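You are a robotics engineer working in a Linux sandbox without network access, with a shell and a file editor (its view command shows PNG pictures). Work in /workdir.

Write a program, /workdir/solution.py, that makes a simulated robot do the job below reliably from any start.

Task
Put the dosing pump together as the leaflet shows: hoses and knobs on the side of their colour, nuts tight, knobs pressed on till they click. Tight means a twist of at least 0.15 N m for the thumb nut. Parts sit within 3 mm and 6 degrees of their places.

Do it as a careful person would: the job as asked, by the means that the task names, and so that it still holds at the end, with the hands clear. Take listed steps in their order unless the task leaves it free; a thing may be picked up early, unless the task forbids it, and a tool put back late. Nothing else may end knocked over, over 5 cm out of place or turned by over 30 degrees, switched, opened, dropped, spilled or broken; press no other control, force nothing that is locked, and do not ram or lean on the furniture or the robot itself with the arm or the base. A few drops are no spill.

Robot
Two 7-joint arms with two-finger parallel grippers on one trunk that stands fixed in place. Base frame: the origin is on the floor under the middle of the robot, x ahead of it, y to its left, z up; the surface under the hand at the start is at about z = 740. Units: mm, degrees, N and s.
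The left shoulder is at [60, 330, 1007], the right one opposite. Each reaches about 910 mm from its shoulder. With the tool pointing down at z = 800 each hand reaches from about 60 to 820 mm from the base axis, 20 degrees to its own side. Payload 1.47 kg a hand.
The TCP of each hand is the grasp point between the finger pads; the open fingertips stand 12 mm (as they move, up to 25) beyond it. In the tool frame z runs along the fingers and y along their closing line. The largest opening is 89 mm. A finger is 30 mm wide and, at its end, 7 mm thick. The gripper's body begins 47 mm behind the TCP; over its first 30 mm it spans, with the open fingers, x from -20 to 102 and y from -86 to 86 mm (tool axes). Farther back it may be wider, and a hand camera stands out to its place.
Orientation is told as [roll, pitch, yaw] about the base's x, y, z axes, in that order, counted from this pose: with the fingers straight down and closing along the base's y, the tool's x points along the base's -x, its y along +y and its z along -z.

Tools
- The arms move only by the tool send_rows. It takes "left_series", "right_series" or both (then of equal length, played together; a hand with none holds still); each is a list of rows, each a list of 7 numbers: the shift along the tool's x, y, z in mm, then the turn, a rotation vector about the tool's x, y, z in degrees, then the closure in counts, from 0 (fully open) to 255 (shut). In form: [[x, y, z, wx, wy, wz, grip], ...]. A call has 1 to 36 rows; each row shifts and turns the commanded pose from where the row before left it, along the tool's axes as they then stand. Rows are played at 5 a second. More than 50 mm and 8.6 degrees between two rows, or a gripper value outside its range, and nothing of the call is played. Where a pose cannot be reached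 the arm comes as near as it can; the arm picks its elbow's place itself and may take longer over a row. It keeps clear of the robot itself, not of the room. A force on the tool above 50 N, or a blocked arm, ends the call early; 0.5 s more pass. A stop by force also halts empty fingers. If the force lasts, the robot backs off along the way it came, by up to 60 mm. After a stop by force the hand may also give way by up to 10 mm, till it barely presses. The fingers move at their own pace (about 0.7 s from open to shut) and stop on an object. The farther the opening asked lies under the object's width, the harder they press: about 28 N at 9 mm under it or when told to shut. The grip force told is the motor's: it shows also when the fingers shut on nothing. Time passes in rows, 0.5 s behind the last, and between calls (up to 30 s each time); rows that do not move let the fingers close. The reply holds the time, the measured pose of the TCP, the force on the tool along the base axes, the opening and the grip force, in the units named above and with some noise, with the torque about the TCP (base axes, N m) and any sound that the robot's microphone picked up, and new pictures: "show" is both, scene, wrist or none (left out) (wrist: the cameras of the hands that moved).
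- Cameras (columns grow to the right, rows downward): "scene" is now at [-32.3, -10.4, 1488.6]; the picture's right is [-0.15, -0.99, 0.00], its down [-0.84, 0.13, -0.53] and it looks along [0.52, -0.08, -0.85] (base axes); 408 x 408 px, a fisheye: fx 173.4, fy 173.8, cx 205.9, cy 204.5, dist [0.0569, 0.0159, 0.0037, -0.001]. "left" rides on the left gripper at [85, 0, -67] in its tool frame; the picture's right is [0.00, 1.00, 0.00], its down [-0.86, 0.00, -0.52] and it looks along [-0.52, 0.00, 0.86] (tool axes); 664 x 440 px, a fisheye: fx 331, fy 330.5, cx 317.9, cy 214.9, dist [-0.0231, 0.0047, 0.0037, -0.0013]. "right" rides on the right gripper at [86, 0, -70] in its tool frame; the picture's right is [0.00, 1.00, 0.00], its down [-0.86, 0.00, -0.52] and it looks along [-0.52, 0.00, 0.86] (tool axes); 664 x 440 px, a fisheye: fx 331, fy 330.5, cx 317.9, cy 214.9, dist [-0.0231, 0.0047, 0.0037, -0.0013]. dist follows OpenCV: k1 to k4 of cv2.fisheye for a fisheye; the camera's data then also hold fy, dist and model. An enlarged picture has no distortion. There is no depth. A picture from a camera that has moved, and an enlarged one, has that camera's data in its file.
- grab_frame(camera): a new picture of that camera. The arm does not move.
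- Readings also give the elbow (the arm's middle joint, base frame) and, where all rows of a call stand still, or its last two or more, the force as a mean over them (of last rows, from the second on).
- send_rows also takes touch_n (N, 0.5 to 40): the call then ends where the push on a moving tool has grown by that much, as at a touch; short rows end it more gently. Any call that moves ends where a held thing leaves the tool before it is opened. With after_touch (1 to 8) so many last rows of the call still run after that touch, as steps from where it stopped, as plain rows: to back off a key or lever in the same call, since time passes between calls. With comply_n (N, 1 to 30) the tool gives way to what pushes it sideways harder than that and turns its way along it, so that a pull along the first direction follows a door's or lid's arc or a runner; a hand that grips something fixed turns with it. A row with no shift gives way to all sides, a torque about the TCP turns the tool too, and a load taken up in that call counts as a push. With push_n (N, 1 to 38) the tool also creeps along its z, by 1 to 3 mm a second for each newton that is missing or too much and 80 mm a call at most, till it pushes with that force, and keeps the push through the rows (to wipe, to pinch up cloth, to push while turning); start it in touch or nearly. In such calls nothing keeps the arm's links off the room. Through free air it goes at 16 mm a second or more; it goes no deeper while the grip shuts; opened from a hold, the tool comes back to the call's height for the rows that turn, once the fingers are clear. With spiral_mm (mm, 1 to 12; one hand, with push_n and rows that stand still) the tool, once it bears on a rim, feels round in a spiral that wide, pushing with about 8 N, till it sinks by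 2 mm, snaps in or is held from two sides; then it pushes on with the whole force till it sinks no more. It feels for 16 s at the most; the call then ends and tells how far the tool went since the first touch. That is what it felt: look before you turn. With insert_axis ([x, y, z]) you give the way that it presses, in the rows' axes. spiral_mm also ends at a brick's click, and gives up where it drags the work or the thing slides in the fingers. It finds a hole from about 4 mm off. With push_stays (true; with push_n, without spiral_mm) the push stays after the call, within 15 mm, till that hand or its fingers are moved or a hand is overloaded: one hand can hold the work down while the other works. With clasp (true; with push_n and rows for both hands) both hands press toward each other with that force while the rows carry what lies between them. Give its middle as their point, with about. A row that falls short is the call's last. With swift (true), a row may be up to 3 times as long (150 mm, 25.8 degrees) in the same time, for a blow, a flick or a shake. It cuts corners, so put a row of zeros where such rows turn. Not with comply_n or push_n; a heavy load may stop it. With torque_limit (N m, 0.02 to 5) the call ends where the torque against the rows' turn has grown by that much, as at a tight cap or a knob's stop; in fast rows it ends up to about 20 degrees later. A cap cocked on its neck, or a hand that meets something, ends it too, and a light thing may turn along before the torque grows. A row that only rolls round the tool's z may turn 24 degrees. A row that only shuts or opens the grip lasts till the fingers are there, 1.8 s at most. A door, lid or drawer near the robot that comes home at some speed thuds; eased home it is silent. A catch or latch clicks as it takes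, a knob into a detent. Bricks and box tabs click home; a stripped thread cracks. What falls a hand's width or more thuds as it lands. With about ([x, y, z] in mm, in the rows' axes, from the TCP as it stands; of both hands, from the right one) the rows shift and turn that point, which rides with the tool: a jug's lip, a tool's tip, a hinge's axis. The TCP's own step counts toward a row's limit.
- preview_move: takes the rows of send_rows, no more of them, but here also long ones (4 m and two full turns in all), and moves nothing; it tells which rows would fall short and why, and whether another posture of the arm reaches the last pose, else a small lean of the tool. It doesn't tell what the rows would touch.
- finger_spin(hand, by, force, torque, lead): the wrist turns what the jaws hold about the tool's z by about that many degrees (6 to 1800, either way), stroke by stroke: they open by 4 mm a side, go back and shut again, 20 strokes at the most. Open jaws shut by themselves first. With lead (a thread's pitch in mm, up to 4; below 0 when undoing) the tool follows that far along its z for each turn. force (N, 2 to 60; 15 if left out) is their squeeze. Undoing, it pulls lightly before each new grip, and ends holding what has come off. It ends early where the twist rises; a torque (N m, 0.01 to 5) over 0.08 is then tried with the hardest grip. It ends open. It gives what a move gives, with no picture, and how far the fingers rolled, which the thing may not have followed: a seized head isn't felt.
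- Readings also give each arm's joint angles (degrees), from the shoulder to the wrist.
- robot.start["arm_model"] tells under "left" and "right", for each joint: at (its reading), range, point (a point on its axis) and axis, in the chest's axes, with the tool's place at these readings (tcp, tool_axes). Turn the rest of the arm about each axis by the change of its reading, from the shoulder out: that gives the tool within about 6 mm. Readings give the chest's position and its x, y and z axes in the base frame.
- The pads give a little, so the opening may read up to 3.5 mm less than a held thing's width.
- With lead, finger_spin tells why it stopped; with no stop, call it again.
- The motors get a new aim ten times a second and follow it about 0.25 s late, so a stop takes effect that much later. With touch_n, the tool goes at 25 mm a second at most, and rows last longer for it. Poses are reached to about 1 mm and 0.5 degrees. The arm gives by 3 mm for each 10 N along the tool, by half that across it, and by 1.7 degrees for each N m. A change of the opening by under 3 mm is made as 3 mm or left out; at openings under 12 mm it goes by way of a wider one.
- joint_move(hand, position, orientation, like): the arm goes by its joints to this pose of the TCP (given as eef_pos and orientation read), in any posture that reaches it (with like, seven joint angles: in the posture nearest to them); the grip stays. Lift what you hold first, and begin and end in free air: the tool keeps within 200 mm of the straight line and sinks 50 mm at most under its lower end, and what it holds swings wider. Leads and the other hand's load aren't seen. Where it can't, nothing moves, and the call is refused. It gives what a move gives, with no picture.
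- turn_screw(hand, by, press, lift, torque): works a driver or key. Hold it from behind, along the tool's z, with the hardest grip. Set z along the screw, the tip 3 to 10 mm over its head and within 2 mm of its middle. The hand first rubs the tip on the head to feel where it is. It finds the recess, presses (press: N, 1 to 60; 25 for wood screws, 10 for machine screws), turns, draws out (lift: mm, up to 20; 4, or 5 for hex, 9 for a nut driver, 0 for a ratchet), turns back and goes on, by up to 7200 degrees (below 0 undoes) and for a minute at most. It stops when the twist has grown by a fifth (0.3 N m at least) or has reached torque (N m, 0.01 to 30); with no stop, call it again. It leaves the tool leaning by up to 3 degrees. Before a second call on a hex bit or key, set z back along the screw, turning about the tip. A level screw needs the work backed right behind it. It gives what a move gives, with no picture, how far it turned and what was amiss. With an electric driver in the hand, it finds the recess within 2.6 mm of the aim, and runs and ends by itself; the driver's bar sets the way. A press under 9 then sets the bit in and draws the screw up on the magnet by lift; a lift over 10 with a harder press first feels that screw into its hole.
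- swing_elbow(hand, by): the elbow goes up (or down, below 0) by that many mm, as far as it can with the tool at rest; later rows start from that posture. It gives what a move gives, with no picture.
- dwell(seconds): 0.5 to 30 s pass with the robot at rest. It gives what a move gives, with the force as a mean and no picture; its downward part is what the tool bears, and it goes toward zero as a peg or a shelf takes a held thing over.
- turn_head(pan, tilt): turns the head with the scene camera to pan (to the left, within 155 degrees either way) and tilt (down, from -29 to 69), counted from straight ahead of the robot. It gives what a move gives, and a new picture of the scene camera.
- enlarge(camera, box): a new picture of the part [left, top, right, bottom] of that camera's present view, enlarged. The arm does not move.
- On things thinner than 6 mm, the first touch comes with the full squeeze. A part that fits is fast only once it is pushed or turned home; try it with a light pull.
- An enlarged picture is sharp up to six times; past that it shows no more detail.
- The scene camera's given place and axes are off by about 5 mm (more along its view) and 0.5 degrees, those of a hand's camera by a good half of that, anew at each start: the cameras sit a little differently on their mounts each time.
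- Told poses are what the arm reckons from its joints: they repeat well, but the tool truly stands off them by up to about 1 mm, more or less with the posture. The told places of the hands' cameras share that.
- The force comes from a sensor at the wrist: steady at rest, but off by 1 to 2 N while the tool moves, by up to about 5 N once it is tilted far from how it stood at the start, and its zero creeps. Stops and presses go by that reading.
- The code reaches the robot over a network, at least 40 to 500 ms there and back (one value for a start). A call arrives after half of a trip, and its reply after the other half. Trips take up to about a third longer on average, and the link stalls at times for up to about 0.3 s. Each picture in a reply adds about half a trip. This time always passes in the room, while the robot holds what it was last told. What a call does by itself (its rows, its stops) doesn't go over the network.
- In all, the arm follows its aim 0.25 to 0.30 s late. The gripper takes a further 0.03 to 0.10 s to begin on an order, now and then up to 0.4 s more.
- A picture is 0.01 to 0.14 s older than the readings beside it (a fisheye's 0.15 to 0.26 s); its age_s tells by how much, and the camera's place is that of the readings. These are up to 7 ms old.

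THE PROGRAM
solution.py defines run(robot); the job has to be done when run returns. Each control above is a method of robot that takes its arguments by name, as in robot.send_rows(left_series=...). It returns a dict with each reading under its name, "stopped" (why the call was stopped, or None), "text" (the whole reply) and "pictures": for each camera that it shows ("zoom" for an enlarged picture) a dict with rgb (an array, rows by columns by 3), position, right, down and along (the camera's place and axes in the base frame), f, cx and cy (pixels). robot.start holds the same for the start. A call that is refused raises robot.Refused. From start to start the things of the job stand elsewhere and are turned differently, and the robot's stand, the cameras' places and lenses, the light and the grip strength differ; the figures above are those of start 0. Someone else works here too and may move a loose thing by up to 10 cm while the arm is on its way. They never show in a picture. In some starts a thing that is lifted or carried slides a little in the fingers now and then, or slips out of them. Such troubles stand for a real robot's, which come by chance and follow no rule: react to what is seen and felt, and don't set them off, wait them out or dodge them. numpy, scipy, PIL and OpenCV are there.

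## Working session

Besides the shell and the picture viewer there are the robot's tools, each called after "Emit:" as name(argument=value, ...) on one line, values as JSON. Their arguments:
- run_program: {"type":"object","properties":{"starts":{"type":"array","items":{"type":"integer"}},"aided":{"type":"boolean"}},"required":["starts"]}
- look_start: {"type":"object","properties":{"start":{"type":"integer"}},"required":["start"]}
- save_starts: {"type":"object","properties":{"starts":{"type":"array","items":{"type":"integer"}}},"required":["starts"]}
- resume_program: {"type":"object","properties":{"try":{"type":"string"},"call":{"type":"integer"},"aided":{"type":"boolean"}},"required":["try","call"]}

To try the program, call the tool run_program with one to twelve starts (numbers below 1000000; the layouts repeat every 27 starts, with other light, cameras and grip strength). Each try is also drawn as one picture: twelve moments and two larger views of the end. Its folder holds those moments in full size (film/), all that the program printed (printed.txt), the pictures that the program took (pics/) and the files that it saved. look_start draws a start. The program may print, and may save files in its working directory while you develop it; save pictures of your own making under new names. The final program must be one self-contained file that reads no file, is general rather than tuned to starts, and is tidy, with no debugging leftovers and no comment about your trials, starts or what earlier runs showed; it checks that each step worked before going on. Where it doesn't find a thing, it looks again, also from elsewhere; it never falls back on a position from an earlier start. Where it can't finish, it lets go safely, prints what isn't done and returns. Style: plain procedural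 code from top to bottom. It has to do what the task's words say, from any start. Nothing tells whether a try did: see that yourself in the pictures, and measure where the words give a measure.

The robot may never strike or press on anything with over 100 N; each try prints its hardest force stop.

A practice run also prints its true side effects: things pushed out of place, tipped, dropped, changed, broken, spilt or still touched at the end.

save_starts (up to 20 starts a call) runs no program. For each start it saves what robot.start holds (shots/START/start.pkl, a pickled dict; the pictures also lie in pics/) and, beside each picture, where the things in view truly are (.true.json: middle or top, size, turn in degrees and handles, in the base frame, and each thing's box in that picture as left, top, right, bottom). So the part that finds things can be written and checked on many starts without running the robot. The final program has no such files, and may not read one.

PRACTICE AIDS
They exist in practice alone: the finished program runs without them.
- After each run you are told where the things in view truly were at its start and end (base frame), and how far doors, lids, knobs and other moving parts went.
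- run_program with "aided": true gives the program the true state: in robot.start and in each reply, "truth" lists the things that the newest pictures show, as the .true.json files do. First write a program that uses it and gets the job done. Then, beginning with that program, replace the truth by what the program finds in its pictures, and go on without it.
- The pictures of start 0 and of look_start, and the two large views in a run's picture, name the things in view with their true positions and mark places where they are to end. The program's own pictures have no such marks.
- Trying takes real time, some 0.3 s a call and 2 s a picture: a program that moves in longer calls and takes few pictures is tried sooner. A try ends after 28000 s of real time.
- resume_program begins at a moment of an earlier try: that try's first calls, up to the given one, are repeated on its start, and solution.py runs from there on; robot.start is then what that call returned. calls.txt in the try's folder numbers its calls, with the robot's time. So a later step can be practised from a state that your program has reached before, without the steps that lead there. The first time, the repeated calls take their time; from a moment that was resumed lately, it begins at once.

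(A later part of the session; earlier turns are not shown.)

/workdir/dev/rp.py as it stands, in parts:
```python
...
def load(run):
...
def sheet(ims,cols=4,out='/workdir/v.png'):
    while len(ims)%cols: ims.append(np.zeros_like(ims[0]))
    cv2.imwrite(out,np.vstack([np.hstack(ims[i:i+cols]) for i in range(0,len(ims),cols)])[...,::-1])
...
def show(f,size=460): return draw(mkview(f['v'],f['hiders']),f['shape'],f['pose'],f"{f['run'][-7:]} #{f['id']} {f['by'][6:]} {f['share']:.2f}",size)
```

```bash
cd /workdir && cat src/g_steps.py dev/hooks.py dev/rp.py build.sh
```

```text
# ---------------------------------------------------------------- handling

def approach(hand, tool):
    """Takes the tool through free air to above the pose."""
    take_turn(hand)
    jump(hand, at_height(tool, TRAVEL_Z))


def draw_pump(draw):
    """Slides the pump over the table, holding it by the frame of a hose socket."""
    options = [(hand, SOCKET[colour] @ turn(z=angle) @ shift(z=2 + finger_length(17)) @ FINGERS_DOWN)
               for hand, colour, angle in product(HANDS, SIDE, (0, 180))]
    options = [(hand, grip) for hand, grip in options if reaches(hand, raised(job.pump @ grip, SECOND_LOOK))]
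    if not options:
        raise Trouble("the pump is out of reach")
    hand, grip = min(options, key=lambda option: strain(option[0], job.pump @ option[1]))
    approach(hand, job.pump @ grip)
    set_fingers(hand, 27)
    if sight_pump(hand, level(grip @ FINGERS_DOWN)):
        line(hand, within_reach(hand, at_height(job.pump @ grip, LOOK_Z)))
        line(hand, raised(job.pump @ grip, SECOND_LOOK), step=15, settle=2)
        if sight_pump(hand, level(grip @ FINGERS_DOWN)) and line(hand, job.pump @ grip, step=3, touch_n=6):
            set_fingers(hand, 0)
            if abs(reading(hand, "opening") - 17) < 3:
                start = tool_pose(hand)
                line(hand, shift(*draw[:3, 3] * (1 + 6 / apart(draw, np.eye(4)))) @ job.aim[hand], step=4, touch_n=25)
                job.pump = shift(*(tool_pose(hand) - start)[:2, 3]) @ job.pump
                line(hand, tool_pose(hand))
            let_go(hand, 27)
    spot_pump(hand, 120)
    note("drawn", draw[:3, 3].round(), job.pump[:3, 3].round(), round(heading(job.pump[:3, 0])))


def lose(part, near):
    """Gives up the belief in where a part is."""
    note("LOST", part.kind, near[:3, 3].round())
    job.held, part.pose = None, None
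    raise Lost(near)


def check_hold():
    held = job.held
    if reading(held.hand, "opening") < held.width - 4:
        lose(held.part, tool_pose(held.hand))


def pick(part, way):
    """Takes the part, looking at it from high above and again just before the grip."""
    hand = way.hand
    part.pose = part.pose @ turn(z=way.spin)
    approach(hand, part.pose @ way.grip)
    set_fingers(hand, way.opening)
    if not sight_loose(hand, part, 5):
        job.doubted.append((part.kind, part.pose))
        lose(part, part.pose)
    line(hand, within_reach(hand, at_height(part.pose @ way.grip, LOOK_Z)))
    line(hand, within_reach(hand, raised(part.pose @ way.grip, SECOND_LOOK)), step=20, settle=3)
    if not sight_loose(hand, part, 1.5):
        lose(part, part.pose)
    line(hand, part.pose @ way.grip, step=3, touch_n=5, settle=1)
    pose = inverse(tool_pose(hand)) @ part.pose
    miss = (pose @ way.grip)[:3, 3]
    if np.linalg.norm(miss) > 3:
        note("blocked", miss.round(1))
        lose(part, part.pose)
    set_fingers(hand, 0)
    note("grip", reading(hand, "opening"), reading(hand, "gripper_force"), reading(hand, "wrist_force"), miss.round(1))
    if abs(reading(hand, "opening") - way.width) > 2.5:
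        set_fingers(hand, way.opening)
        lose(part, part.pose)
    job.held = SimpleNamespace(hand=hand, part=part, width=way.width, pose=shift(miss[0], 0, miss[2]) @ inverse(way.grip))
    line(hand, within_reach(hand, raised(job.aim[hand], SECOND_LOOK + (25 if floor_at(part.pose) == DECK else 0))), step=12)
    check_hold()


def carry(goal, height):
    """Carries the held part to that height over the goal."""
    hand = job.held.hand
    tool = raised(goal, height) @ inverse(job.held.pose)
    rise(hand)
    check_hold()
    jump(hand, at_height(tool, TRAVEL_Z))
    check_hold()
    line(hand, within_reach(hand, tool), step=15, settle=1)


def offset(goal):
    """Where the held part is, in the goal's frame."""
    return (inverse(goal) @ tool_pose(job.held.hand) @ job.held.pose)[:3, 3]


def let_go(hand, opening):
    set_fingers(hand, opening)
    job.held = None
    line(hand, within_reach(hand, raised(job.aim[hand], 25)), step=10)


def put_down(place):
    """Sets the held part down on a tray or on the table."""
    held = job.held
    carry(place, 35)
    check_hold()
    line(held.hand, raised(place, -6) @ inverse(held.pose), step=2, touch_n=4)
    note("put down", offset(place).round(1))
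    let_go(held.hand, held.width + 6)
    held.part.pose = place


def set_aside(move):
    """Makes a move possible that no hand can do: sets its part down in front of the pump, turned as
    needed, or else the part next to it."""
    points = obstacles()
    places = [shift(x, y, TABLE) for x, y in product((420, 360, 300), (0, 130, -130))]
    places = [place for place in places if np.linalg.norm(points[:, :2] - place[:2, 3], axis=1).min() > 85]
    others = sorted((part for part in job.loose if part is not move.part), key=lambda part: apart(part.pose, move.part.pose))
    for part in [move.part] + [other for other in others[:2] if apart(other.pose, move.part.pose) < 110]:
        options = []
        for place in (place @ turn(z=angle) for place, angle in product(places[:2], range(0, 360, 60))):
            way = best_way(part, place, 60)
            onward = best_way(SimpleNamespace(kind=part.kind, pose=place), job.pump @ move.seat, 60) if part is move.part else way
            if way and onward:
                options.append((way.cost + onward.cost, way, place))
        if options:
            _, way, place = min(options, key=lambda option: option[0])
            note("== aside", part.kind, way.hand, place[:3, 3].round())
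            pick(part, way)
            put_down(place)
            return
    raise Trouble(f"no hand can bring a {move.part.kind} to its seat")


def insert(seat):
    """Lowers the held part onto its seat, feeling for the way in; tells whether it went in or slipped out there."""
    held = job.held
    hand, spec = held.hand, KINDS[held.part.kind]
    for attempt in range(3):
        if reading(hand, "opening") < held.width - 4:
            return True
        sight_held()
        if not sight_pump(hand, seat, placed(as_hider(held.part.shape, 9), tool_pose(hand) @ held.pose)):
            spot_pump(hand, 120)
            carry(job.pump @ seat, spec.entry + HOVER)
            continue
        goal = job.pump @ seat
        line(hand, raised(goal, spec.entry + 4) @ inverse(held.pose), step=5, settle=1)
        goal = goal @ shift(*-offset(goal)[:2])
        note("lined", offset(job.pump @ seat).round(2))
        line(hand, raised(goal, spec.rest - 6) @ inverse(held.pose), step=2, touch_n=5)
        note("down", offset(job.pump @ seat).round(2), reading(hand, "wrist_force"))
        for _ in range(2):
            if offset(goal)[2] > spec.rest + 2 and reading(hand, "opening") > held.width - 4:
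                send(hand, [[0] * 6] * 5, push_n=9, spiral_mm=3, insert_axis=(-held.pose[:3, 2]).tolist())
                job.aim[hand] = tool_pose(hand)
                note("spiral", offset(job.pump @ seat).round(2), reading(hand, "wrist_force"))
        if offset(goal)[2] < spec.rest + 3.5 or reading(hand, "opening") < held.width - 4:
            line(hand, tool_pose(hand))
            return True
        line(hand, raised(job.aim[hand], spec.entry + HOVER - offset(goal)[2]), step=6, settle=1)
    return False


def look_at_seat(hand, part, seat, height):
    line(hand, within_reach(hand, at_height(job.aim[hand], LOOK_Z)), step=15)
    set_fingers(hand, 70)
    return sight_seated(hand, part, seat, height)


def tighten(hand, seat, height):
    """Screws down the nut that stands `height` over its seat; tells whether it is tight."""
    set_fingers(hand, 36)
    tool = shift(*(raised(job.pump @ seat, height + finger_length(24)) - job.aim[hand])[:3, 3]) @ job.aim[hand]
    if not line(hand, tool, step=4, touch_n=6):
        return False
    for _ in range(6):
        reply = call("finger_spin", hand=hand, by=1800, force=15, torque=NUT_TORQUE, lead=1.0)
        job.aim[hand] = tool_pose(hand)
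        note("spun", (tool_pose(hand) - tool)[:3, 3].round(1), reading(hand, "wrist_force"))
        if reply["stopped"]:
            break
    let_go(hand, 38)
    return "rose to the torque" in (reply["stopped"] or "")


def press_home(hand, seat, lean):
    """Presses on the knob with the shut fingers; tells whether it clicked."""
    set_fingers(hand, 0)
    tips = job.aim[hand] @ shift(-9 if lean > 5 else 0, 0, finger_length(0))
    tool = shift(*(raised(job.pump @ seat, 18) - tips)[:3, 3]) @ job.aim[hand]
    line(hand, raised(tool, 12), step=10)
    for force in (26, 36):
        job.heard.clear()
        line(hand, raised(tool, -30), step=2, touch_n=force)
        note("pressed", (tool_pose(hand) - tool)[:3, 3].round(1), reading(hand, "wrist_force"))
        line(hand, raised(tool, 12), step=8)
        if any("snap" in sound or "click" in sound for sound in job.heard):
            return True
    return False


def install(move):
    """Takes a part to its seat and makes it fast there."""
    part, seat, hand, spec = move.part, move.seat, move.way.hand, KINDS[move.part.kind]
    note("== install", part.kind, move.side, hand, part.pose[:3, 3].round(), move.way.spin, np.round(rotvec(move.way.grip @ FINGERS_DOWN)), move.way.opening, move.cost)
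    pick(part, move.way)
    carry(job.pump @ seat, spec.entry + HOVER)
    if not insert(seat):
        put_down(part.pose)
        return
    let_go(hand, move.way.width + 8)
    pose = look_at_seat(hand, part, seat, spec.rest)
    if pose is None:
        lose(part, job.pump @ seat)
    part.pose = level(job.pump @ seat @ pose)
    if pose[2, 3] > spec.rest + 3:
        return
    if part.kind == "nut":
        if not tighten(hand, seat, spec.rest):
            raise Trouble("a nut did not get tight")
        look_at_seat(hand, part, seat, 0)
    if part.kind == "knob" and not press_home(hand, seat, np.degrees(np.arccos(-job.aim[hand][2, 2]))):
        raise Trouble("a knob did not click")
    if part.kind == "rotor":
        job.rotors[move.side] = at_height(level(seat @ pose), 0)
    part.seat = seat
    job.loose = [other for other in job.loose if other is not part]
    job.fitted.append(part)


def install_all(kind):
    """Fits the parts of one kind, trying again where one was lost or would not go in."""
    for _ in range(len(empty_seats(kind)) + 10):
        if not empty_seats(kind):
            return
        move = min(moves(kind, job.pump), key=lambda move: move.cost + (10 if move.way and job.parked[move.way.hand] else 0))
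        try:
            if move.way:
                install(move)
            else:
                set_aside(move)
        except Lost as lost:
            search(lost.args[0])
    if empty_seats(kind):
        raise Trouble(f"a {kind} would not go to its seat")


# ---------------------------------------------------------------- the job

def begin(robot):
    start = robot.start
    job.robot, job.reply, job.lens = robot, start, dict(start["pictures"])
    chest = np.array(start["chest position"]), np.array(start["chest axes"])
    job.shoulder = {hand: chest[0] + np.array(start["arm_model"][hand]["point"][0]) @ chest[1] for hand in HANDS}
    job.aim = {hand: tool_pose(hand) for hand in HANDS}
    job.mount = {hand: inverse(tool_pose(hand)) @ camera_pose(job.lens[hand]) for hand in HANDS}
    job.mount_error = {camera: np.eye(4) for camera in job.lens}
    job.closure, job.parked, job.balance = dict.fromkeys(HANDS, 0), dict.fromkeys(HANDS, False), {}
    job.rotors, job.held = dict(HEAD), None
    job.trays, job.loose, job.fitted, job.doubted, job.heard = [], [], [], [], []


def run(robot):
    begin(robot)
    try:
        survey()
        for _ in range(3):
            draw = best_draw()
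            if draw[:3, 3].any():
                draw_pump(draw)
        for kind in KINDS:
            install_all(kind)
        print("The pump is put together.")
    except (Trouble, robot.Refused) as trouble:
        print(f"Stopped: {trouble}. Not fitted:", ", ".join(kind for kind in KINDS for _ in empty_seats(kind)))
    try:
        if job.held:
            put_down(job.held.part.pose)
    except Lost:
        print("A part slipped out of the fingers.")
    for hand in HANDS:
        park(hand)


# ---- dev hooks
import pickle, os, sys, traceback
def note(*a):
    with open('log.txt','a') as f: print(f"[{job.reply['clock']:.0f}|{_calls[0]}]",*[(round(float(x),2) if isinstance(x,(float,np.floating)) else x) for x in a],file=f)
np.set_printoptions(suppress=True,linewidth=200)
_calls=[0]; _last={}
def _dump(o):
    with open('views.pkl','ab') as f: pickle.dump(o,f)
_enlarge=enlarge
def enlarge(camera,frame):
    v=_enlarge(camera,frame); v.id=_calls[0]
    jpg=cv2.imencode('.jpg',v.lens['rgb'][...,::-1],[cv2.IMWRITE_JPEG_QUALITY,97,cv2.IMWRITE_JPEG_SAMPLING_FACTOR,cv2.IMWRITE_JPEG_SAMPLING_FACTOR_444])[1].tobytes()
    _dump(dict(t='view',id=v.id,camera=camera,lens={k:x for k,x in v.lens.items() if k!='rgb'},jpg=jpg,balance=job.balance[camera],err=job.mount_error[camera],
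               tool=getattr(v,'tool',None),clock=job.reply['clock'],truth=_last.get('truth'),pump=getattr(job,'pump',None),
               opening=float(reading(camera,'opening')) if camera in HANDS else 0,
               held=(job.held.part.kind,job.held.part.colour,job.held.pose) if job.held else None,
               fitted=[(p.kind,p.colour,p.seat) for p in job.fitted],loose=[(p.kind,p.colour,p.pose) for p in job.loose]))
    return v
_fit=fit
def fit(view,shape,guess,spread,reach=3.0,frame=np.eye(4)):
    pose,share=_fit(view,shape,guess,spread,reach,frame)
    fr=sys._getframe(1)
    while fr.f_code.co_name.startswith('<'): fr=fr.f_back
    p=fr.f_locals.get('part') or getattr(fr.f_locals.get('held'),'part',None)
    _dump(dict(t='fit',id=view.id,by=fr.f_code.co_name,kind=p.kind if p else 'pump',colour=p.colour if p else None,shape=shape,hiders=view.hiders,guess=guess,spread=spread,reach=reach,frame=frame,pose=pose,share=share))
    return pose,share
def extra():
    std=('clock','left_','right_','chest','head pan','right joints','left joints')
    return [l for l in job.reply['text'].split('\n') if not l.startswith(std)]
_call=call
def call(tool,**a):
    _calls[0]+=1
    try: r=_call(tool,**a)
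    except job.robot.Refused as e: note('   REFUSED',tool,e); raise
    _last['truth']=r.get('truth')
    if 'left_eef_pos' in r and tool not in('enlarge','grab_frame'):
        e=[l[:150] for l in extra() if 'picture' not in l and '.png' not in l]
        if e: note('   >',tool,e)
    return r
import sys; sys.path.insert(0,'/workdir/dev')
import glob,pickle,time
for f in sorted(glob.glob('/workdir/src/[a-y]_*.py')): exec(compile(open(f).read(),f,'exec'))
np.set_printoptions(suppress=True,linewidth=200)
def note(*a): pass
job.mount_error={}
def load(run):
    V={};F=[]
    with open(run+'/views.pkl','rb') as f:
        while True:
            try: o=pickle.load(f)
            except EOFError: break
            o['run']=run
            if o['t']=='view': V[o['id']]=o
            else: o['v']=V[o['id']]; F.append(o)
    return V,F
def mkview(o,hiders=None):
    rgb=cv2.imdecode(np.frombuffer(o['jpg'],np.uint8),1)[...,::-1]
    lens=dict(o['lens'],rgb=rgb); job.mount_error[o['camera']]=o['err']
    v=SimpleNamespace(camera=o['camera'],lens=lens,told=camera_pose(lens),rgb=rgb.astype(np.float32)*o['balance'],planes={},tool=o['tool'],hiders=[])
    v.hiders=list(hiders) if hiders is not None else (placed(finger_shape(o['opening']),o['tool']) if o['tool'] is not None else [])
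    return v
def draw(v,shape,pose,text='',size=460,crop=None):
    im=np.clip(255*(v.rgb/np.percentile(v.rgb,98))**.7*.9,0,255).astype(np.uint8).copy()
    if shape is not None:
        for pts,n,c in outline(v,shape,pose):
            for p in project(v.lens,apply(inverse(eye(v))@pose,pts)): cv2.circle(im,tuple((p*16).astype(int)),14,(0,255,0),-1,cv2.LINE_AA,4)
    if crop: im=im[crop[1]:crop[3],crop[0]:crop[2]]
    im=cv2.resize(im,(size,size),interpolation=cv2.INTER_AREA)
    cv2.putText(im,text,(5,size-8),0,.5,(255,255,0),1,cv2.LINE_AA)
    return im
def sheet(ims,cols=4,out='/workdir/v.png'):
    while len(ims)%cols: ims.append(np.zeros_like(ims[0]))
    cv2.imwrite(out,np.vstack([np.hstack(ims[i:i+cols]) for i in range(0,len(ims),cols)])[...,::-1])
def six(T): return np.r_[T[:3,3],rotvec(T)].round(2)
def show(f,size=460): return draw(mkview(f['v'],f['hiders']),f['shape'],f['pose'],f"{f['run'][-7:]} #{f['id']} {f['by'][6:]} {f['share']:.2f}",size)
#!/bin/sh
cd /workdir; cat src/[a-y]_*.py dev/hooks.py "$@" > solution.py; python3 -c "import ast;ast.parse(open('solution.py').read())"; python3 -m pyflakes solution.py 2>/dev/null | head; wc -l solution.py
```

```bash
cd /workdir && ls runs | tail -30 && cat dev/e10.py dev/r1.py dev/r2.py dev/ins.py && ls runs/016*/ && cat runs/016*/log.txt | head -80
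```

```text
012_start24
012_start3
012_start31
012_start38
012_start4
013_start12
013_start15
013_start18
013_start19
013_start22
013_start25
013_start28
013_start29
013_start33
013_start36
013_start7
013_start8
014_start54
014_start66
014_start69
014_start79
015_start55
015_start56
015_start57
015_start61
015_start62
015_start66
015_start69
015_start79
016_start79
def probe(tag,hand,part,hold,fingers=True):
    view=zoom(hand,corners_of(part.shape,tool_pose(hand)@hold))
    pads=inverse(hold)@shift(z=18)
    p,s=fit(view,part.shape,view.tool@hold,[1,1,1,0,0.3,0],1.5,pads)
    d=(inverse(view.tool)@p@pads)[:3,3]-[0,0,18]
    note(tag,part.kind,d.round(2),'perp',round(.735*d[0]+.68*d[2],2),s,'tool-vs-view',np.round((inverse(tool_pose(hand))@view.tool)[:3,3],2),rotvec(inverse(tool_pose(hand))@view.tool).round(2),'tool',tool_pose(hand)[:3,3],'aim',job.aim[hand][:3,3].round(1))
def run(robot):
    begin(robot); survey()
    for kind in ('rotor','roller','nut'):
      for hand in HANDS:
        part=min([p for p in job.loose if p.kind==kind],key=lambda p:apart(p.pose,shift(*job.shoulder[hand])))
        way=min([w for w in ways(part,part.pose) if w.hand==hand],key=lambda w:w.cost)
        part.pose=part.pose@turn(z=way.spin)
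        approach(hand,part.pose@way.grip); set_fingers(hand,way.opening); sight_loose(hand,part,5)
        line(hand,within_reach(hand,raised(part.pose@way.grip,SECOND_LOOK)),step=20,settle=3); sight_loose(hand,part,1.5)
        call('dwell',seconds=1); sight_loose(hand,part,1.5)
        line(hand,part.pose@way.grip,step=3,touch_n=5,settle=1)
        hold=inverse(tool_pose(hand))@part.pose
        probe('open',hand,part,hold)
        set_fingers(hand,0); probe('shut',hand,part,hold)
        line(hand,raised(job.aim[hand],30),step=12,settle=2); probe('up',hand,part,hold)
        back=job.aim[hand]
        rise(hand); jump(hand,outward_pose(hand,[*job.pump[:2,3],TRAVEL_Z],40)); call('dwell',seconds=1); probe('far',hand,part,hold)
        jump(hand,at_height(back,TRAVEL_Z)); line(hand,back); line(hand,raised(back,-32),step=3,touch_n=4); let_go(hand,way.opening)
exec(open('/workdir/dev/rp.py').read())
ims=[]
for s in (79,56):
    V,F=load(f'runs/015_start{s}')
    C=[f for f in F if f['by']=='calibrate']
    for f in C:
        print(s,f['id'],f['reach'],six(inverse(f['v']['pump'])@f['pose']),round(f['share'],2))
    ims+=[show(f) for f in C[1:8:2]]
sheet(ims)
exec(open('/workdir/dev/rp.py').read())
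from collections import defaultdict
R=defaultdict(list)
for run in sorted(glob.glob('runs/015_start*')):
    V,F=load(run); seen=set(); o=defaultdict(str); last=None
    for f in F:
        if f['by']=='sight_loose': last=f
        if f['by']=='sight_held' and last is not None:
            v=f['v']; T=v['tool']; pads=f['frame']
            d=(inverse(T)@f['pose']@pads)[:3,3]-(inverse(T)@f['guess']@pads)[:3,3]
            o[v['camera']]+=f"{f['kind'][:3]} {d[0]:.1f},{d[1]:.1f},{d[2]:.1f} {f['share']:.2f}| "; last=None
    for h in o: print(run[-7:],h[0],o[h][:330])
import sys,re,glob
pat=sys.argv[2] if len(sys.argv)>2 else 'spiral'
for f in sorted(glob.glob(sys.argv[1]+'/log.txt')):
    for blk in re.split(r'\n(?=\[\d+\|\d+\] == )',open(f).read())[1:]:
        if not re.search(pat,blk): continue
        L=[l for l in blk.split('\n') if '   >' not in l]
        o=f.split('/')[1][-7:]+' '+re.sub(r'\s+',' ',L[0].replace('== install ',''))[:34].split(' [')[0]+' '
        for l in L[1:]:
            w=l.split('] ',1)[-1]; w=re.sub(r'\s+',' ',w).replace('[ ','[').replace(', ',' ')
            if w.startswith('held'): o+='\n     H'+w.split(' ',2)[2].split(')')[0][1:]+' '+' '.join(re.findall(r'\] ([\d.]+)\)',w)[1:])
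            elif w.startswith('pump'): o+=' P'+w[5:].split(']')[0]+']'
            elif w.startswith(('lined','down','spiral')): o+=' '+w[0].upper()+'['+w.split('[')[1].split(']')[0]+']'
            elif w.startswith(('LOST','put','blocked')): o+=' '+w
        print(o)
calls.txt
film
film.png
log.txt
pics
printed.txt
solution.py
views.pkl
[12|7] spot pump 0.72 0.79 [669.6  63.6 793.4]
[30|19] calib left [-1.74 -4.14  0.97  0.02 -0.19  0.06  1.8   4.86  0.01 -0.14 -0.02 -0.08] 33.31
[40|27] spot pump 0.78 0.86 [665.5  68.8 791.9]
[58|39] calib right [ 3.41  2.49  1.67  0.24  0.1  -0.16  3.6  -1.22  0.02 -0.04 -0.05  0.2 ] 24.46
[64|43] found cover None [ 778. -289.  744.] -90 [1.21, 1.3]
[64|43] found cover None [779. 401. 744.] -90 [1.21]
[64|43] found hose yellow [755. 287. 744.] -90 [1.01]
[64|43] found hose blue [ 760. -175.  744.] -96 [0.99]
[64|43] found rotor None [667. 272. 744.] 90 [1.01, 0.93]
[64|43] found rotor None [ 672. -154.  744.] 90 [0.93]
[64|43] found knob yellow [682. 434. 744.] 0 [1.0]
[64|43] found knob blue [ 678. -321.  744.] 0 [1.0]
[64|43] found nut None [ 651. -267.  744.] 0 [1.0, 1.0]
[64|43] found nut None [652. 386. 744.] 0 [1.0]
[64|43] found roller None [643. 335. 744.] 0 [1.0, 1.0, 1.0, 1.0]
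[64|43] found roller None [694. 333. 744.] 0 [1.0, 1.0, 1.0]
[64|43] found roller None [ 646. -220.  744.] 0 [1.0, 1.0]
[64|43] found roller None [ 696. -222.  744.] 0 [1.0]
[76|47] loose rotor 5 [-2.07  2.27  0.  ] 0.0 0.95
[78|49] loose rotor 1.5 [0.38 0.15 0.  ] -0.1 0.95
[80|51] loose rotor 1.5 [-0.02 -0.04  0.  ] 0.0 0.96
[83|53] open rotor [ 0.64 -0.89 -0.1 ] perp 0.4 0.87 tool-vs-view [-0.42  0.99  0.35] [0.03 0.1  0.07] tool [664.5 269.8 774.7] aim [664.3 270.  774. ]
[84|55] shut rotor [ 0.65 -0.42  0.03] perp 0.5 0.88 tool-vs-view [-0.42  0.95  0.35] [0.05 0.1  0.07] tool [664.5 269.8 774.9] aim [664.3 270.  774. ]
[86|57] up rotor [ 0.59 -0.43  0.08] perp 0.49 0.88 tool-vs-view [-0.31  0.58  0.26] [0.03 0.11 0.07] tool [664.2 269.8 804.5] aim [664.3 270.  804. ]
[92|61] far rotor [ 0.57 -0.43  0.13] perp 0.51 0.83 tool-vs-view [-1.57  0.26  0.18] [-0.05  0.22  0.08] tool [669.3  69.3 935.1] aim [669.3  69.6 935. ]
[101|64]    > send_rows ["stopped in row 11 (left hand): the force on the tool changed by as much as was asked; the commanded pose now lies on the row's line, as far along as t"]
[111|71] loose rotor 5 [ 0.21 -1.33  0.  ] -3.5 0.94
[114|73] loose rotor 1.5 [ 0.26 -0.25  0.  ] 0.1 0.96
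[116|75] loose rotor 1.5 [0.06 0.01 0.  ] -0.0 0.96
[119|77] open rotor [-0.84  0.23 -0.46] perp -0.93 0.92 tool-vs-view [ 0.63 -0.29  0.59] [-0.01  0.13  0.02] tool [ 670.6 -154.7  774.1] aim [ 670.2 -154.9  774. ]
[120|79] shut rotor [-0.78 -0.38 -0.22] perp -0.72 0.88 tool-vs-view [ 0.64 -0.21  0.59] [0.   0.13 0.02] tool [ 670.7 -154.7  774.2] aim [ 670.2 -154.9  774. ]
[122|81] up rotor [-0.7  -0.36 -0.3 ] perp -0.72 0.86 tool-vs-view [ 0.5  -0.32  0.25] [0.02 0.1  0.01] tool [ 670.7 -154.6  804.4] aim [ 670.2 -154.9  804. ]
[129|85] far rotor [-0.63 -0.36 -0.39] perp -0.73 0.81 tool-vs-view [0.68 0.46 0.44] [-0.18  0.13  0.02] tool [636.7  48.1 935.1] aim [636.7  48.2 935. ]
[148|95] loose roller 5 [ 3.11 -0.29  0.  ] 0.0 0.99
[151|97] loose roller 1.5 [-1.58  0.63  0.  ] 0.0 0.99
[153|99] loose roller 1.5 [ 0.07 -0.05  0.  ] 0.0 0.99
[156|101] open roller [ 1.27 -0.18 -0.07] perp 0.89 0.93 tool-vs-view [-1.67  0.46  0.11] [-0.06  0.27  0.01] tool [636.4 335.5 777.6] aim [635.7 335.  777.4]
[157|103] shut roller [ 0.98 -0.62  0.37] perp 0.97 0.88 tool-vs-view [-1.65  0.56  0.23] [-0.06  0.28  0.01] tool [636.4 335.6 777.8] aim [635.7 335.  777.4]
[159|105] up roller [ 1.47 -0.64 -0.29] perp 0.88 0.73 tool-vs-view [-1.67  0.44  0.41] [-0.04  0.27  0.01] tool [635.8 335.8 807.8] aim [635.7 335.  807.4]
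[164|109] far roller [ 1.38 -0.64 -0.21] perp 0.87 0.71 tool-vs-view [-1.49  0.11  0.05] [-0.07  0.23  0.04] tool [669.6  69.3 934.8] aim [669.3  69.6 935. ]
[170|112]    > send_rows ["stopped in row 11 (left hand): the force on the tool changed by as much as was asked; the commanded pose now lies on the row's line, as far along as t"]
[181|119] loose roller 5 [0.42 2.32 0.  ] 0.0 1.0
[184|121] loose roller 1.5 [-0.01 -0.58  0.  ] 0.0 1.0
[185|123] loose roller 1.5 [0.02 0.04 0.  ] 0.0 1.0
[188|125] open roller [-1.38 -0.28 -0.29] perp -1.21 0.84 tool-vs-view [0.9  0.22 0.72] [-0.13  0.18  0.06] tool [ 638.6 -218.4  777.6] aim [ 638.2 -218.6  777.4]
[190|127] shut roller [-1.52 -0.24 -0.2 ] perp -1.26 0.77 tool-vs-view [0.88 0.21 0.7 ] [-0.13  0.27  0.07] tool [ 638.5 -218.4  777.4] aim [ 638.2 -218.6  777.4]
[191|129] up roller [-1.06 -0.19 -0.78] perp -1.31 0.63 tool-vs-view [0.9  0.29 0.62] [-0.13  0.18  0.07] tool [ 639.  -218.3  808.3] aim [ 638.2 -218.6  807.4]
[197|133] far roller [-1.24 -0.17 -0.54] perp -1.28 0.79 tool-vs-view [0.78 0.63 0.43] [-0.15  0.09  0.04] tool [636.6  47.7 935. ] aim [636.7  48.2 935. ]
[215|143] loose nut 5 [-1.09 -1.82  0.  ] -0.0 0.77
[217|145] loose nut 1.5 [-0.58  0.23  0.  ] -0.0 0.78
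[219|147] loose nut 1.5 [-0.15  0.08  0.  ] -0.0 0.84
[222|149] open nut [-0.23 -0.18  0.95] perp 0.47 0.85 tool-vs-view [-1.3   0.22  0.2 ] [-0.02  0.23  0.05] tool [649.  384.1 771.2] aim [649.4 384.9 770.8]
[224|151] shut nut [-0.44  0.79  1.07] perp 0.41 0.8 tool-vs-view [-1.19  0.2   0.21] [-0.11  0.24  0.06] tool [649.  384.1 771.3] aim [649.4 384.9 770.8]
[225|153] up nut [-0.69  0.79  1.28] perp 0.37 0.87 tool-vs-view [-1.29  0.54  0.32] [-0.03  0.24  0.04] tool [649.  384.1 801.3] aim [649.4 384.9 800.8]
[230|157] far nut [-0.71  0.78  1.29] perp 0.35 0.89 tool-vs-view [-1.25  0.1   0.71] [-0.05  0.2   0.08] tool [668.9  69.8 935.2] aim [669.3  69.6 935. ]
[237|160]    > send_rows ["stopped in row 11 (left hand): the force on the tool changed by as much as was asked; the commanded pose now lies on the row's line, as far along as t"]
[246|167] loose nut 5 [-1.15 -2.39  0.  ] -0.0 0.74
[248|169] loose nut 1.5 [0.12 0.17 0.  ] -0.0 0.88
[250|171] loose nut 1.5 [-0.01 -0.01  0.  ] -0.0 0.87
[253|173] open nut [-2.28 -0.38  0.21] perp -1.54 0.8 tool-vs-view [0.8  0.07 0.88] [-0.13  0.22  0.04] tool [ 649.  -268.8  771.1] aim [ 649.  -268.6  770.8]
[254|175] shut nut [-2.34  0.12  0.3 ] perp -1.51 0.82 tool-vs-view [0.81 0.17 0.9 ] [-0.13  0.23  0.04] tool [ 649.  -268.8  771.1] aim [ 649.  -268.6  770.8]
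[256|177] up nut [-3.05  0.08  0.9 ] perp -1.63 0.95 tool-vs-view [0.8  0.39 0.98] [-0.11  0.22  0.02] tool [ 648.8 -268.9  801.2] aim [ 649.  -268.6  800.8]
[262|181] far nut [-2.96  0.09  0.84] perp -1.6 0.87 tool-vs-view [0.77 0.32 0.66] [-0.19  0.14  0.04] tool [637.2  47.5 934.9] aim [636.7  48.2 935. ]
[269|184]    > send_rows ["stopped in row 11 (right hand): the force on the tool changed by as much as was asked; the commanded pose now lies on the row's line, as far along as "]
```

```bash
cd /workdir && cat runs/015_start61/log.txt | cut -c1-260 | head -150
```

```text
[15|7] spot pump 0.68 0.89 [666.  -85.3 792.7]
[37|19] calib left [-0.34  0.76  0.52  0.14 -0.34  0.13  1.09  1.4   0.   -0.14  0.02 -0.13] 10.18
[50|27] spot pump 0.72 0.94 [664.  -87.1 791.3]
[72|39] calib right [ 1.2  -1.8   0.23  0.07 -0.04  0.16  1.9   0.02  0.   -0.04  0.01 -0.19] 13.69
[77|43] found cover None [ 741. -434.  744.] -90 [1.25, 1.3]
[77|43] found cover None [728. 252. 744.] -90 [1.25]
[77|43] found hose yellow [706. 138. 744.] -90 [1.01]
[77|43] found hose blue [ 707. -323.  744.] -84 [0.99]
[77|43] found rotor None [616. 123. 744.] 90 [1.02, 0.96]
[77|43] found rotor None [ 615. -315.  744.] 90 [0.96]
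[77|43] found knob yellow [632. 283. 744.] 0 [1.0]
[77|43] found knob blue [ 647. -479.  744.] 0 [1.0]
[77|43] found nut None [ 611. -431.  744.] 0 [0.99, 1.0]
[77|43] found nut None [601. 235. 744.] 0 [0.99]
[77|43] found roller None [593. 186. 744.] 0 [1.0, 1.0, 1.0, 1.0]
[77|43] found roller None [644. 184. 744.] 0 [1.0, 1.0, 1.0]
[77|43] found roller None [ 600. -383.  744.] 0 [1.0, 1.0]
[77|43] found roller None [ 650. -378.  744.] 0 [1.0]
[89|46] pump [0.25 0.18 0.11] [ 0.04  0.02 -0.05] 0.94
[93|49] pump [-0.11 -0.06  0.06] [ 0.05 -0.    0.01] 0.95
[110|59] spot pump 0.76 0.93 [633.1 -85.8 791.5]
[110|59] drawn [-30.   0.   0.] [633. -86. 792.] 103
[110|59] == install rotor yellow right [ 615. -315.  744.] 0 [  0.   0. 180.] 32 1.51
[115|62] loose rotor 5 [-0.14  0.43  0.  ] 5.0 0.93
[120|65] loose rotor 1.5 [0.2  0.14 0.  ] -0.1 0.96
[124|67] grip 18.0 24.9 [0.4 0.1 0.2] [ 0.  -0.6  0.2]
[132|72] held rotor ([3.6, -0.5, -2.8], [0.8, 0.0], 0.33) ([3.8, -0.1, 0.0], [-3.5, 0.0], 0.51) ([0.2, -0.0, 5.9], [0.1, 0.0], 0.86) ([0.4, -0.6, -2.9], [2.6, 0.0], 0.15)
[132|73] pump [-0.24  0.65 -0.06] [ 0.02 -0.02  0.01] 0.8
[135|74] lined [-0.43 -0.66 56.02]
[143|75]    > send_rows ["stopped in row 32 (right hand): the force on the tool changed by as much as was asked; the commanded pose now lies on the row's line, as far along as "]
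[143|75] down [-0.12 -0.63 -0.28] [0.3 0.  0.4]
[150|81] pump [-0.02 -0.    0.01] [-0.02 -0.02 -0.01] 0.79
[150|82] seated rotor 0 ([-0.5, -0.4, -0.3], [0.0, 0.1, -0.1], 0.83) ([-0.5, -0.4, -0.2], [0.1, 0.1, -0.1], 0.84) ([1.3, -0.1, 7.9], [0.5, 0.2, -0.1], 0.5)
[150|82] == install rotor blue left [616. 123. 744.] 180 [0. 0. 0.] 32 1.4
[160|87] loose rotor 5 [2.06 0.1  0.  ] -0.1 0.94
[164|90] loose rotor 1.5 [-0.21 -0.46  0.  ] -0.1 0.96
[169|92] grip 18.0 24.5 [ 0.3 -0.3  0.2] [-0.4 -0.3  0.2]
[178|97] held rotor ([-1.8, 0.7, 0.4], [0.4, 0.0], 0.79) ([-1.3, 0.7, 4.4], [-0.6, 0.0], 0.23) ([-0.4, 0.7, 5.6], [1.6, 0.0], 0.34) ([0.0, 0.7, -2.4], [-4.2, 0.0], 0.67)
[178|98] pump [ 0.5  -1.29  0.22] [-0.   -0.04 -0.2 ] 0.72
[181|99] lined [ 0.7  -0.14 55.63]
[187|100]    > send_rows ["stopped in row 23 (left hand): the force on the tool changed by as much as was asked; the commanded pose now lies on the row's line, as far along as t"]
[187|100] down [-0.48  0.6  19.03] [ 0.7 -1.9  1.4]
[190|101]    > send_rows ['the left tool went since the first touch: [-0.1, -0.9, -18.8]', 'stopped in row 5 (left hand): it sank and bears again, or is held from two sides; the commanded pose is now the measured one']
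[190|101] spiral [-1.38  0.8   0.23] [-0.7 -0.1  1.1]
[198|107] pump [ 0.05  0.25 -0.29] [-0.02 -0.02 -0.  ] 0.73
[198|108] seated rotor 0 ([1.3, -0.1, -2.1], [-0.1, 1.2, -0.4], 0.8) ([0.9, -0.1, -1.1], [0.0, 2.3, 0.7], 0.81) ([-1.1, -0.2, 7.5], [0.3, 0.2, 0.5], 0.26)
[198|108] == install roller blue left [593. 186. 744.] 160 [0. 0. 0.] 29 0.18
[203|112] loose roller 5 [-1.92 -0.49  0.  ] 0.0 0.99
[208|115] loose roller 1.5 [ 0.07 -0.39  0.  ] 0.0 1.0
[212|117] grip 14.0 24.7 [-0.1 -0.1  0.4] [ 0.  -0.5  0.9]
[219|122] held roller ([-1.8, 0.7, 0.5], [0.3, 0.0], 0.96) ([0.5, -0.1, 2.2], [2.7, 0.0], 0.28) ([-0.9, -0.6, 8.9], [-5.8, 0.0], 0.22) ([2.1, 0.8, -5.4], [3.4, 0.0], 0.54)
[219|123] pump [ 0.25 -0.12  0.15] [-0.01 -0.08  0.01] 0.7
[222|124] lined [-0.19  0.03 44.25]
[226|125]    > send_rows ["stopped in row 16 (left hand): the force on the tool changed by as much as was asked; the commanded pose now lies on the row's line, as far along as t"]
[226|125] down [ 0.07 -0.01 21.37] [ 0.2 -0.2  1.1]
[233|126]    > send_rows ['the left tool went since the first touch: [0.0, -2.5, -21.1]', 'stopped in row 5 (left hand): it sank and bears again, or is held from two sides; the commanded pose is now the measured one']
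[233|126] spiral [-2.65  0.35 -0.12] [-0.4  0.5  0.5]
[240|132] pump [-0.11 -0.15  0.03] [-0.03 -0.07  0.02] 0.7
[240|133] seated roller 0 ([-1.6, -0.4, -0.3], [0.1, -0.1, 0.0], 1.0) ([-1.1, -0.4, 4.3], [0.1, 0.1, 0.0], 0.43) ([-0.6, -0.4, 10.5], [0.1, 0.2, 0.0], 0.38)
[240|133] == install roller blue left [644. 184. 744.] 160 [0. 0. 0.] 29 1.84
[247|137] loose roller 5 [-0.6  -1.48  0.  ] 0.0 0.99
[252|140] loose roller 1.5 [ 0.27 -0.27  0.  ] 0.0 0.99
[256|142] grip 14.4 25.3 [0.1 0.1 0.9] [-0.6  0.1  0.6]
[265|147] held roller ([2.8, 0.7, -2.9], [-2.5, -0.0], 0.5) ([-1.5, 0.4, 5.8], [-5.2, 0.0], 0.33) ([-0.0, 0.6, 4.4], [6.4, -0.0], 0.26) ([2.5, 0.9, -5.9], [6.6, -0.0], 0.67)
[265|148] pump [-0.25  0.02  0.06] [-0.12  0.05 -0.01] 0.8
[268|149] lined [-0.13  0.19 44.16]
[272|150]    > send_rows ["stopped in row 14 (left hand): the force on the tool changed by as much as was asked; the commanded pose now lies on the row's line, as far along as t"]
[272|150] down [-0.03  0.88 24.55] [ 0.3 -0.3  1.2]
[279|151]    > send_rows ['the left tool went since the first touch: [-1.1, 1.2, -19.4]', 'stopped in row 5 (left hand): it sank and bears again, or is held from two sides; the commanded pose is now the measured one']
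[279|151] spiral [-1.32  0.14  4.78] [ 0.2 -0.8  0.6]
[297|152]    > send_rows ['the left tool went since the first touch: [-3.2, -0.4, -0.1]']
[297|152] spiral [-1.59 -2.42  4.61] [2.2 1.3 7.8]
[299|154] held roller ([-3.8, -0.3, 4.7], [-4.3, -0.0], 0.96) ([1.8, -0.2, -0.4], [-0.6, -0.0], 0.76) ([1.2, 0.5, 4.0], [4.6, -0.0], 0.35) ([3.7, 0.6, -5.3], [4.4, 0.0], 0.54)
[299|155] pump [-0.8  -1.84 -0.13] [-0.14  0.01  0.57] 0.81
[302|156] lined [-0.02 -3.87 38.76]
[305|157]    > send_rows ["stopped in row 11 (left hand): the force on the tool changed by as much as was asked; the commanded pose now lies on the row's line, as far along as t"]
[305|157] down [ 0.46 -3.16 24.16] [0.1 0.  1. ]
[313|158]    > send_rows ['the left tool went since the first touch: [-3.6, 5.7, -6.4]', 'stopped in row 5 (left hand): it sank and bears again, or is held from two sides; the commanded pose is now the measured one']
[313|158] spiral [-5.26 -4.96 17.5 ] [ 0.3 -0.4  2.1]
[320|159]    > send_rows ['the left tool went since the first touch: [-6.9, -2.4, -7.4]', 'stopped in row 5 (left hand): it sank and bears again, or is held from two sides; the commanded pose is now the measured one']
[320|159] spiral [ -4.6  -11.69  10.08] [ 0.  -0.4  0.6]
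[323|161] held roller ([-3.9, -0.2, 4.3], [-6.3, -0.0], 0.86) ([0.4, 0.2, 0.8], [12.2, 0.0], 0.39) ([0.6, 0.1, 3.7], [9.5, 0.0], 0.41) ([3.8, 0.3, -6.2], [3.2, -0.0], 0.36)
[323|162] pump [ 0.13 -0.06  0.14] [-0.13  0.03  0.02] 0.85
[326|163] lined [ 0.51  0.29 43.96]
[330|164]    > send_rows ["stopped in row 15 (left hand): the force on the tool changed by as much as was asked; the commanded pose now lies on the row's line, as far along as t"]
[330|164] down [ 0.87  0.52 23.06] [-0.2 -0.2  0.6]
[338|165]    > send_rows ['the left tool went since the first touch: [-1.4, 3.0, -16.6]', 'stopped in row 5 (left hand): it sank and bears again, or is held from two sides; the commanded pose is now the measured one']
[338|165] spiral [-1.82  0.16  6.46] [ 0.1 -0.8  1.9]
[356|166]    > send_rows ['the left tool went since the first touch: [-2.2, -0.6, -1.2]']
[356|166] spiral [-2.72 -1.63  4.42] [-1.9  0.   8.9]
[372|171]    > send_rows ["stopped in row 19 (left hand): the force on the tool changed by as much as was asked; the commanded pose now lies on the row's line, as far along as t"]
[372|171] put down [0.9 0.1 1.2]
[374|173] == install roller blue left [645. 186. 744.] 0 [0. 0. 0.] 29 1.86
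[378|177] loose roller 5 [ 4.69 -1.62  0.  ] 0.0 0.99
[383|180] loose roller 1.5 [ 0.03 -0.24  0.  ] 0.0 0.99
[388|182] grip 14.0 24.7 [-0.1 -0.3  0.6] [-0.1 -0.6  0.1]
[397|187] held roller ([3.4, 0.8, -4.2], [-0.5, 0.0], 0.53) ([-0.6, 0.8, 2.9], [1.0, -0.0], 0.4) ([-0.1, 0.8, 5.5], [1.8, -0.0], 0.35) ([0.5, 0.6, -5.1], [9.3, -0.0], 0.53)
[397|188] pump [-0.48 -2.09  0.01] [-0.1   0.02  0.57] 0.79
[399|189] lined [-0.28  0.17 44.27]
[404|190]    > send_rows ["stopped in row 20 (left hand): the force on the tool changed by as much as was asked; the commanded pose now lies on the row's line, as far along as t"]
[404|190] down [ 0.83 -0.25 12.69] [ 0.1 -1.4  0.5]
[412|191]    > send_rows ['the left tool went since the first touch: [-1.9, 0.3, -0.2]', 'stopped in row 5 (left hand): it sank and bears again, or is held from two sides; the commanded pose is now the measured one']
[412|191] spiral [ 0.71 -1.85  0.16] [ 1.  -1.9  0.2]
[418|197] pump [ 0.1  -0.14 -0.2 ] [-0.12  0.06  0.09] 0.8
[418|198] seated roller 0 ([0.6, -0.9, 0.5], [0.1, -0.4, 0.0], 0.98) ([0.5, -0.9, 0.6], [0.1, -0.4, 0.0], 0.98) ([0.0, -0.9, 7.5], [0.0, -0.1, 0.0], 0.51)
[418|198] == install roller yellow right [ 650. -378.  744.] 180 [0. 0. 0.] 29 0.71
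[428|203] loose roller 5 [-0.77 -0.59  0.  ] 0.0 1.0
[432|206] loose roller 1.5 [0.05 0.14 0.  ] 0.0 1.0
[437|208] grip 14.8 25.0 [0.  0.1 0.5] [-0.4  0.4  0.5]
[445|213] held roller ([-0.3, 0.0, 0.7], [0.6, -0.0], 0.96) ([2.8, -0.0, -0.1], [-7.0, 0.0], 0.69) ([0.0, 0.1, 4.9], [-0.5, 0.0], 0.34) ([3.2, -0.1, -5.2], [4.4, -0.0], 0.59)
[445|214] pump [ 0.42 -0.6   0.04] [0.01 0.01 0.12] 0.72
[448|215] lined [-0.12 -0.48 43.52]
[454|216]    > send_rows ["stopped in row 26 (right hand): the force on the tool changed by as much as was asked; the commanded pose now lies on the row's line, as far along as "]
[454|216] down [ 0.13  0.55 -0.08] [ 0.  -0.2  0.7]
[461|222] pump [ 0.18 -0.06  0.03] [-0.02  0.04 -0.02] 0.72
[461|223] seated roller 0 ([-0.2, 0.5, 0.1], [-0.0, -0.3, -0.0], 0.99) ([-0.4, 0.4, 3.7], [-0.1, -0.2, -0.0], 0.47) ([-0.7, 0.4, 8.5], [-0.3, 0.1, -0.0], 0.49)
[461|223] == install roller yellow right [ 600. -383.  744.] 180 [0. 0. 0.] 29 0.84
[467|227] loose roller 5 [-0.21 -0.6   0.  ] 0.0 1.0
[472|230] loose roller 1.5 [0.08 0.01 0.  ] 0.0 1.0
[476|232] grip 14.8 25.1 [ 0.  -0.1  0.6] [-0.3  0.1 -0.2]
[484|237] held roller ([-0.0, 0.0, 0.3], [0.6, 0.0], 0.83) ([1.0, -0.2, 2.1], [0.1, 0.0], 0.28) ([-0.7, 0.2, 7.3], [-6.0, 0.0], 0.39) ([2.4, 0.0, -4.5], [4.2, -0.0], 0.43)
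[484|238] pump [0.05 0.21 0.13] [-0.08  0.01 -0.  ] 0.81
[487|239] lined [ 0.06  0.23 43.76]
[494|240]    > send_rows ["stopped in row 26 (right hand): the force on the tool changed by as much as was asked; the commanded pose now lies on the row's line, as far along as "]
[494|240] down [ 0.3  -0.45 -0.24] [ 0.1 -0.3  0.7]
[500|246] pump [-0.23 -0.22 -0.11] [-0.09 -0.   -0.01] 0.79
[500|247] seated roller 0 ([0.1, 0.0, 0.2], [-0.0, -0.3, 0.0], 1.0) ([0.0, 0.0, 0.4], [-0.0, -0.3, 0.0], 1.0) ([-0.3, 0.0, 8.0], [-0.1, 0.0, 0.0], 0.41)
[500|247] == install hose blue right [ 707. -323.  744.] 0 [  0.   0. 180.] 26 1.29
[506|251] loose hose 5 [-1.27 -1.08  0.  ] -0.9 0.9
[510|254] loose hose 1.5 [-0.06  0.36  0.  ] -0.1 0.86
[515|256] grip 12.0 24.9 [0.2 0.  0.4] [-0.5 -0.1 -0.2]
[524|261] held hose ([0.1, 0.0, -0.0], [0.2, 0.0], 0.25) ([0.8, -0.0, 3.6], [-2.8, 0.0], 0.62) ([-0.4, 0.0, 6.2], [2.4, 0.0], 0.94) ([0.2, -0.0, -3.1], [0.4, 0.0], 0.24)
[524|262] pump [ 0.18  0.02 -0.03] [0.02 0.03 0.01] 0.9
[527|263] lined [ 0.16 -0.56 24.84]
[531|264]    > send_rows ["stopped in row 16 (right hand): the force on the tool changed by as much as was asked; the commanded pose now lies on the row's line, as far along as "]
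[531|264] down [-0.35 -0.53  0.04] [ 0.2 -0.6  0.5]
[538|270] pump [-0.12 -0.03 -0.11] [ 0.02  0.01 -0.03] 0.92
[538|271] seated hose 0 ([1.5, -0.1, -0.5], [0.1, 0.3, -0.2], 0.94) ([-1.5, -0.1, 3.0], [-0.0, -0.1, -0.4], 0.81) ([-0.9, 0.0, 4.7], [0.0, -0.1, -0.5], 0.78)
[538|271] == install hose yellow left [706. 138. 744.] 0 [ 0. 16.  0.] 26 9.02
[548|276] loose hose 5 [ 1.36 -0.01  0.  ] -0.1 0.88
[552|279] loose hose 1.5 [ 1.41 -0.08  0.  ] 0.0 0.87
[557|281] grip 12.0 25.0 [ 0.3 -0.8  0.2] [ 0.3  0.  -0. ]
[567|286] held hose ([-2.9, 0.5, 2.5], [-0.7, -0.0], 0.82) ([-0.0, 0.7, 1.3], [0.6, 0.0], 0.46) ([0.5, 0.7, 2.8], [1.6, -0.0], 0.44) ([-1.5, 0.7, -0.3], [-1.0, 0.0], 0.9)
[567|287] pump [ 0.88 -1.07  0.22] [ 0.04 -0.06 -0.04] 0.81
[570|288] lined [ 0.33  0.36 23.8 ]
[573|289]    > send_rows ["stopped in row 15 (left hand): the force on the tool changed by as much as was asked; the commanded pose now lies on the row's line, as far along as t"]
[573|289] down [-0.28  0.61  0.11] [ 0.1 -1.9  0.5]
[580|295] pump [-0.17 -0.03  0.08] [-0.09  0.01 -0.1 ] 0.82
[580|296] seated hose 0 ([-1.1, -0.1, 0.8], [0.0, 0.0, 0.1], 0.86) ([-0.3, -0.6, 16.4], [0.2, 0.0, -0.0], 0.76) ([-0.5, -0.6, 17.4], [0.2, 0.0, 0.0], 0.77)
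[580|296] == install cover blue left [728. 252. 744.] 0 [  0.   0. -20.] 34 0.96
```

```bash
cd /workdir && head -20 runs/016_start79/calls.txt | cut -c1-300; ls runs/016_start79/pics | head; cat runs/016_start79/pics/$(ls runs/016_start79/pics | grep json | sed -n 8p); python3 - <<'E'
import pickle
s=pickle.load(open('shots/0/start.pkl','rb'))
for k,v in s.items():
    if k=='pictures':
        for c,p in v.items(): print(c,{a:b for a,b in p.items() if a!='rgb'})
    elif k not in('text','arm_model','truth'): print(k,v)
E
```

```text
1 3.3 s joint_move
2 6.8 s joint_move
3 7.9 s turn_head
4 8.0 s enlarge
5 11.2 s joint_move
6 12.0 s send_rows
7 12.0 s enlarge
8 15.9 s joint_move
9 17.0 s dwell
10 17.0 s enlarge
11 20.5 s joint_move
12 21.6 s dwell
13 21.6 s enlarge
14 25.1 s joint_move
15 26.2 s dwell
16 26.2 s enlarge
17 29.0 s joint_move
18 30.0 s dwell
19 30.1 s enlarge
20 31.5 s send_rows
000_left.json
000_left.png
000_right.json
000_right.png
000_scene.json
000_scene.png
004_scene.json
004_scene.png
005_zoom.json
005_zoom.png
{"position": [747.9, 29.1, 969.5], "right": [-0.4018, -0.9158, 0.0], "down": [-0.7838, 0.3438, 0.5173], "along": [-0.4738, 0.2078, -0.8559], "f": 405.4, "cx": 305.6, "cy": 382.4, "age_s": 0.217}stopped None
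clock 0.0
left_eef_pos [347.7, 180.2, 1109.9]
left_orientation [0.1, 0.0, 0.0]
left_wrist_force [0.0, 0.0, 0.0]
left_wrist_torque [0.0, 0.0, 0.0]
left_opening 88.8
left_gripper_force 0.0
left_joint angles [52.0, -30.8, -17.2, 120.4, -8.8, 89.4, -142.8]
left_elbow [6.1, 424.1, 1283.8]
right_eef_pos [451.8, -100.1, 1037.8]
right_orientation [0.0, 0.0, 0.0]
right_wrist_force [0.0, 0.0, 0.0]
right_wrist_torque [0.0, 0.0, 0.0]
right_opening 88.8
right_gripper_force 0.2
right_joint angles [30.4, -4.8, 0.0, 110.6, 0.0, 74.2, -149.6]
right_elbow [84.1, -316.0, 1303.1]
chest position [0.0, -0.1, 1006.9]
chest axes [[1.0, 0.0, 0.0], [0.0, 1.0, 0.0], [0.0, 0.0, 1.0]]
head pan, tilt [-8.5, 58.2]
scene {'position': array([ -32.3,  -10.4, 1488.6]), 'right': array([-0.1471, -0.9891,  0.    ]), 'down': array([-0.841 ,  0.1251, -0.5264]), 'along': array([ 0.5206, -0.0774, -0.8503]), 'f': 173.4, 'cx': 205.9, 'cy': 204.5, 'fy': 173.8, 'dist': array([ 0.0569,  0.0159,  0.0037, -0.001 ]), 'model': 'fisheye', 'age_s': 0.168}
right {'position': array([ 365.4, -100. , 1108.3]), 'right': array([-3.e-04,  1.e+00, -4.e-04]), 'down': array([8.559e-01, 5.000e-04, 5.170e-01]), 'along': array([ 5.170e-01, -2.000e-04, -8.559e-01]), 'f': 331.0, 'cx': 317.9, 'cy': 214.9, 'fy': 330.5, 'dist': array([-0.0231,  0.0047,  0.0037, -0.0013]), 'model': 'fisheye', 'age_s': 0.211}
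left {'position': array([ 263.5,  180.3, 1176.8]), 'right': array([6.0e-04, 1.0e+00, 1.3e-03]), 'down': array([ 0.8559, -0.0013,  0.5171]), 'along': array([ 0.5171,  0.0009, -0.8559]), 'f': 331.0, 'cx': 317.9, 'cy': 214.9, 'fy': 330.5, 'dist': array([-0.0231,  0.0047,  0.0037, -0.0013]), 'model': 'fisheye', 'age_s': 0.189}
```

```bash
cd /workdir && cat > dev/r3.py <<'E'
exec(open('/workdir/dev/rp.py').read())
by=sys.argv[1]; kinds=sys.argv[2].split(','); runs=sys.argv[3:]
ims=[]
for run in runs:
    V,F=load(run)
    best={}
    for f in F:
        if f['by']==by and f['kind'] in kinds:
            if f['id'] not in best or f['share']>best[f['id']]['share']: best[f['id']]=f
    ims+=[show(f,640) for f in best.values()]
sheet(ims[:6],3)
E
python3 dev/r3.py sight_held nut,knob,cover runs/015_start79
```

```text
(no output)
```

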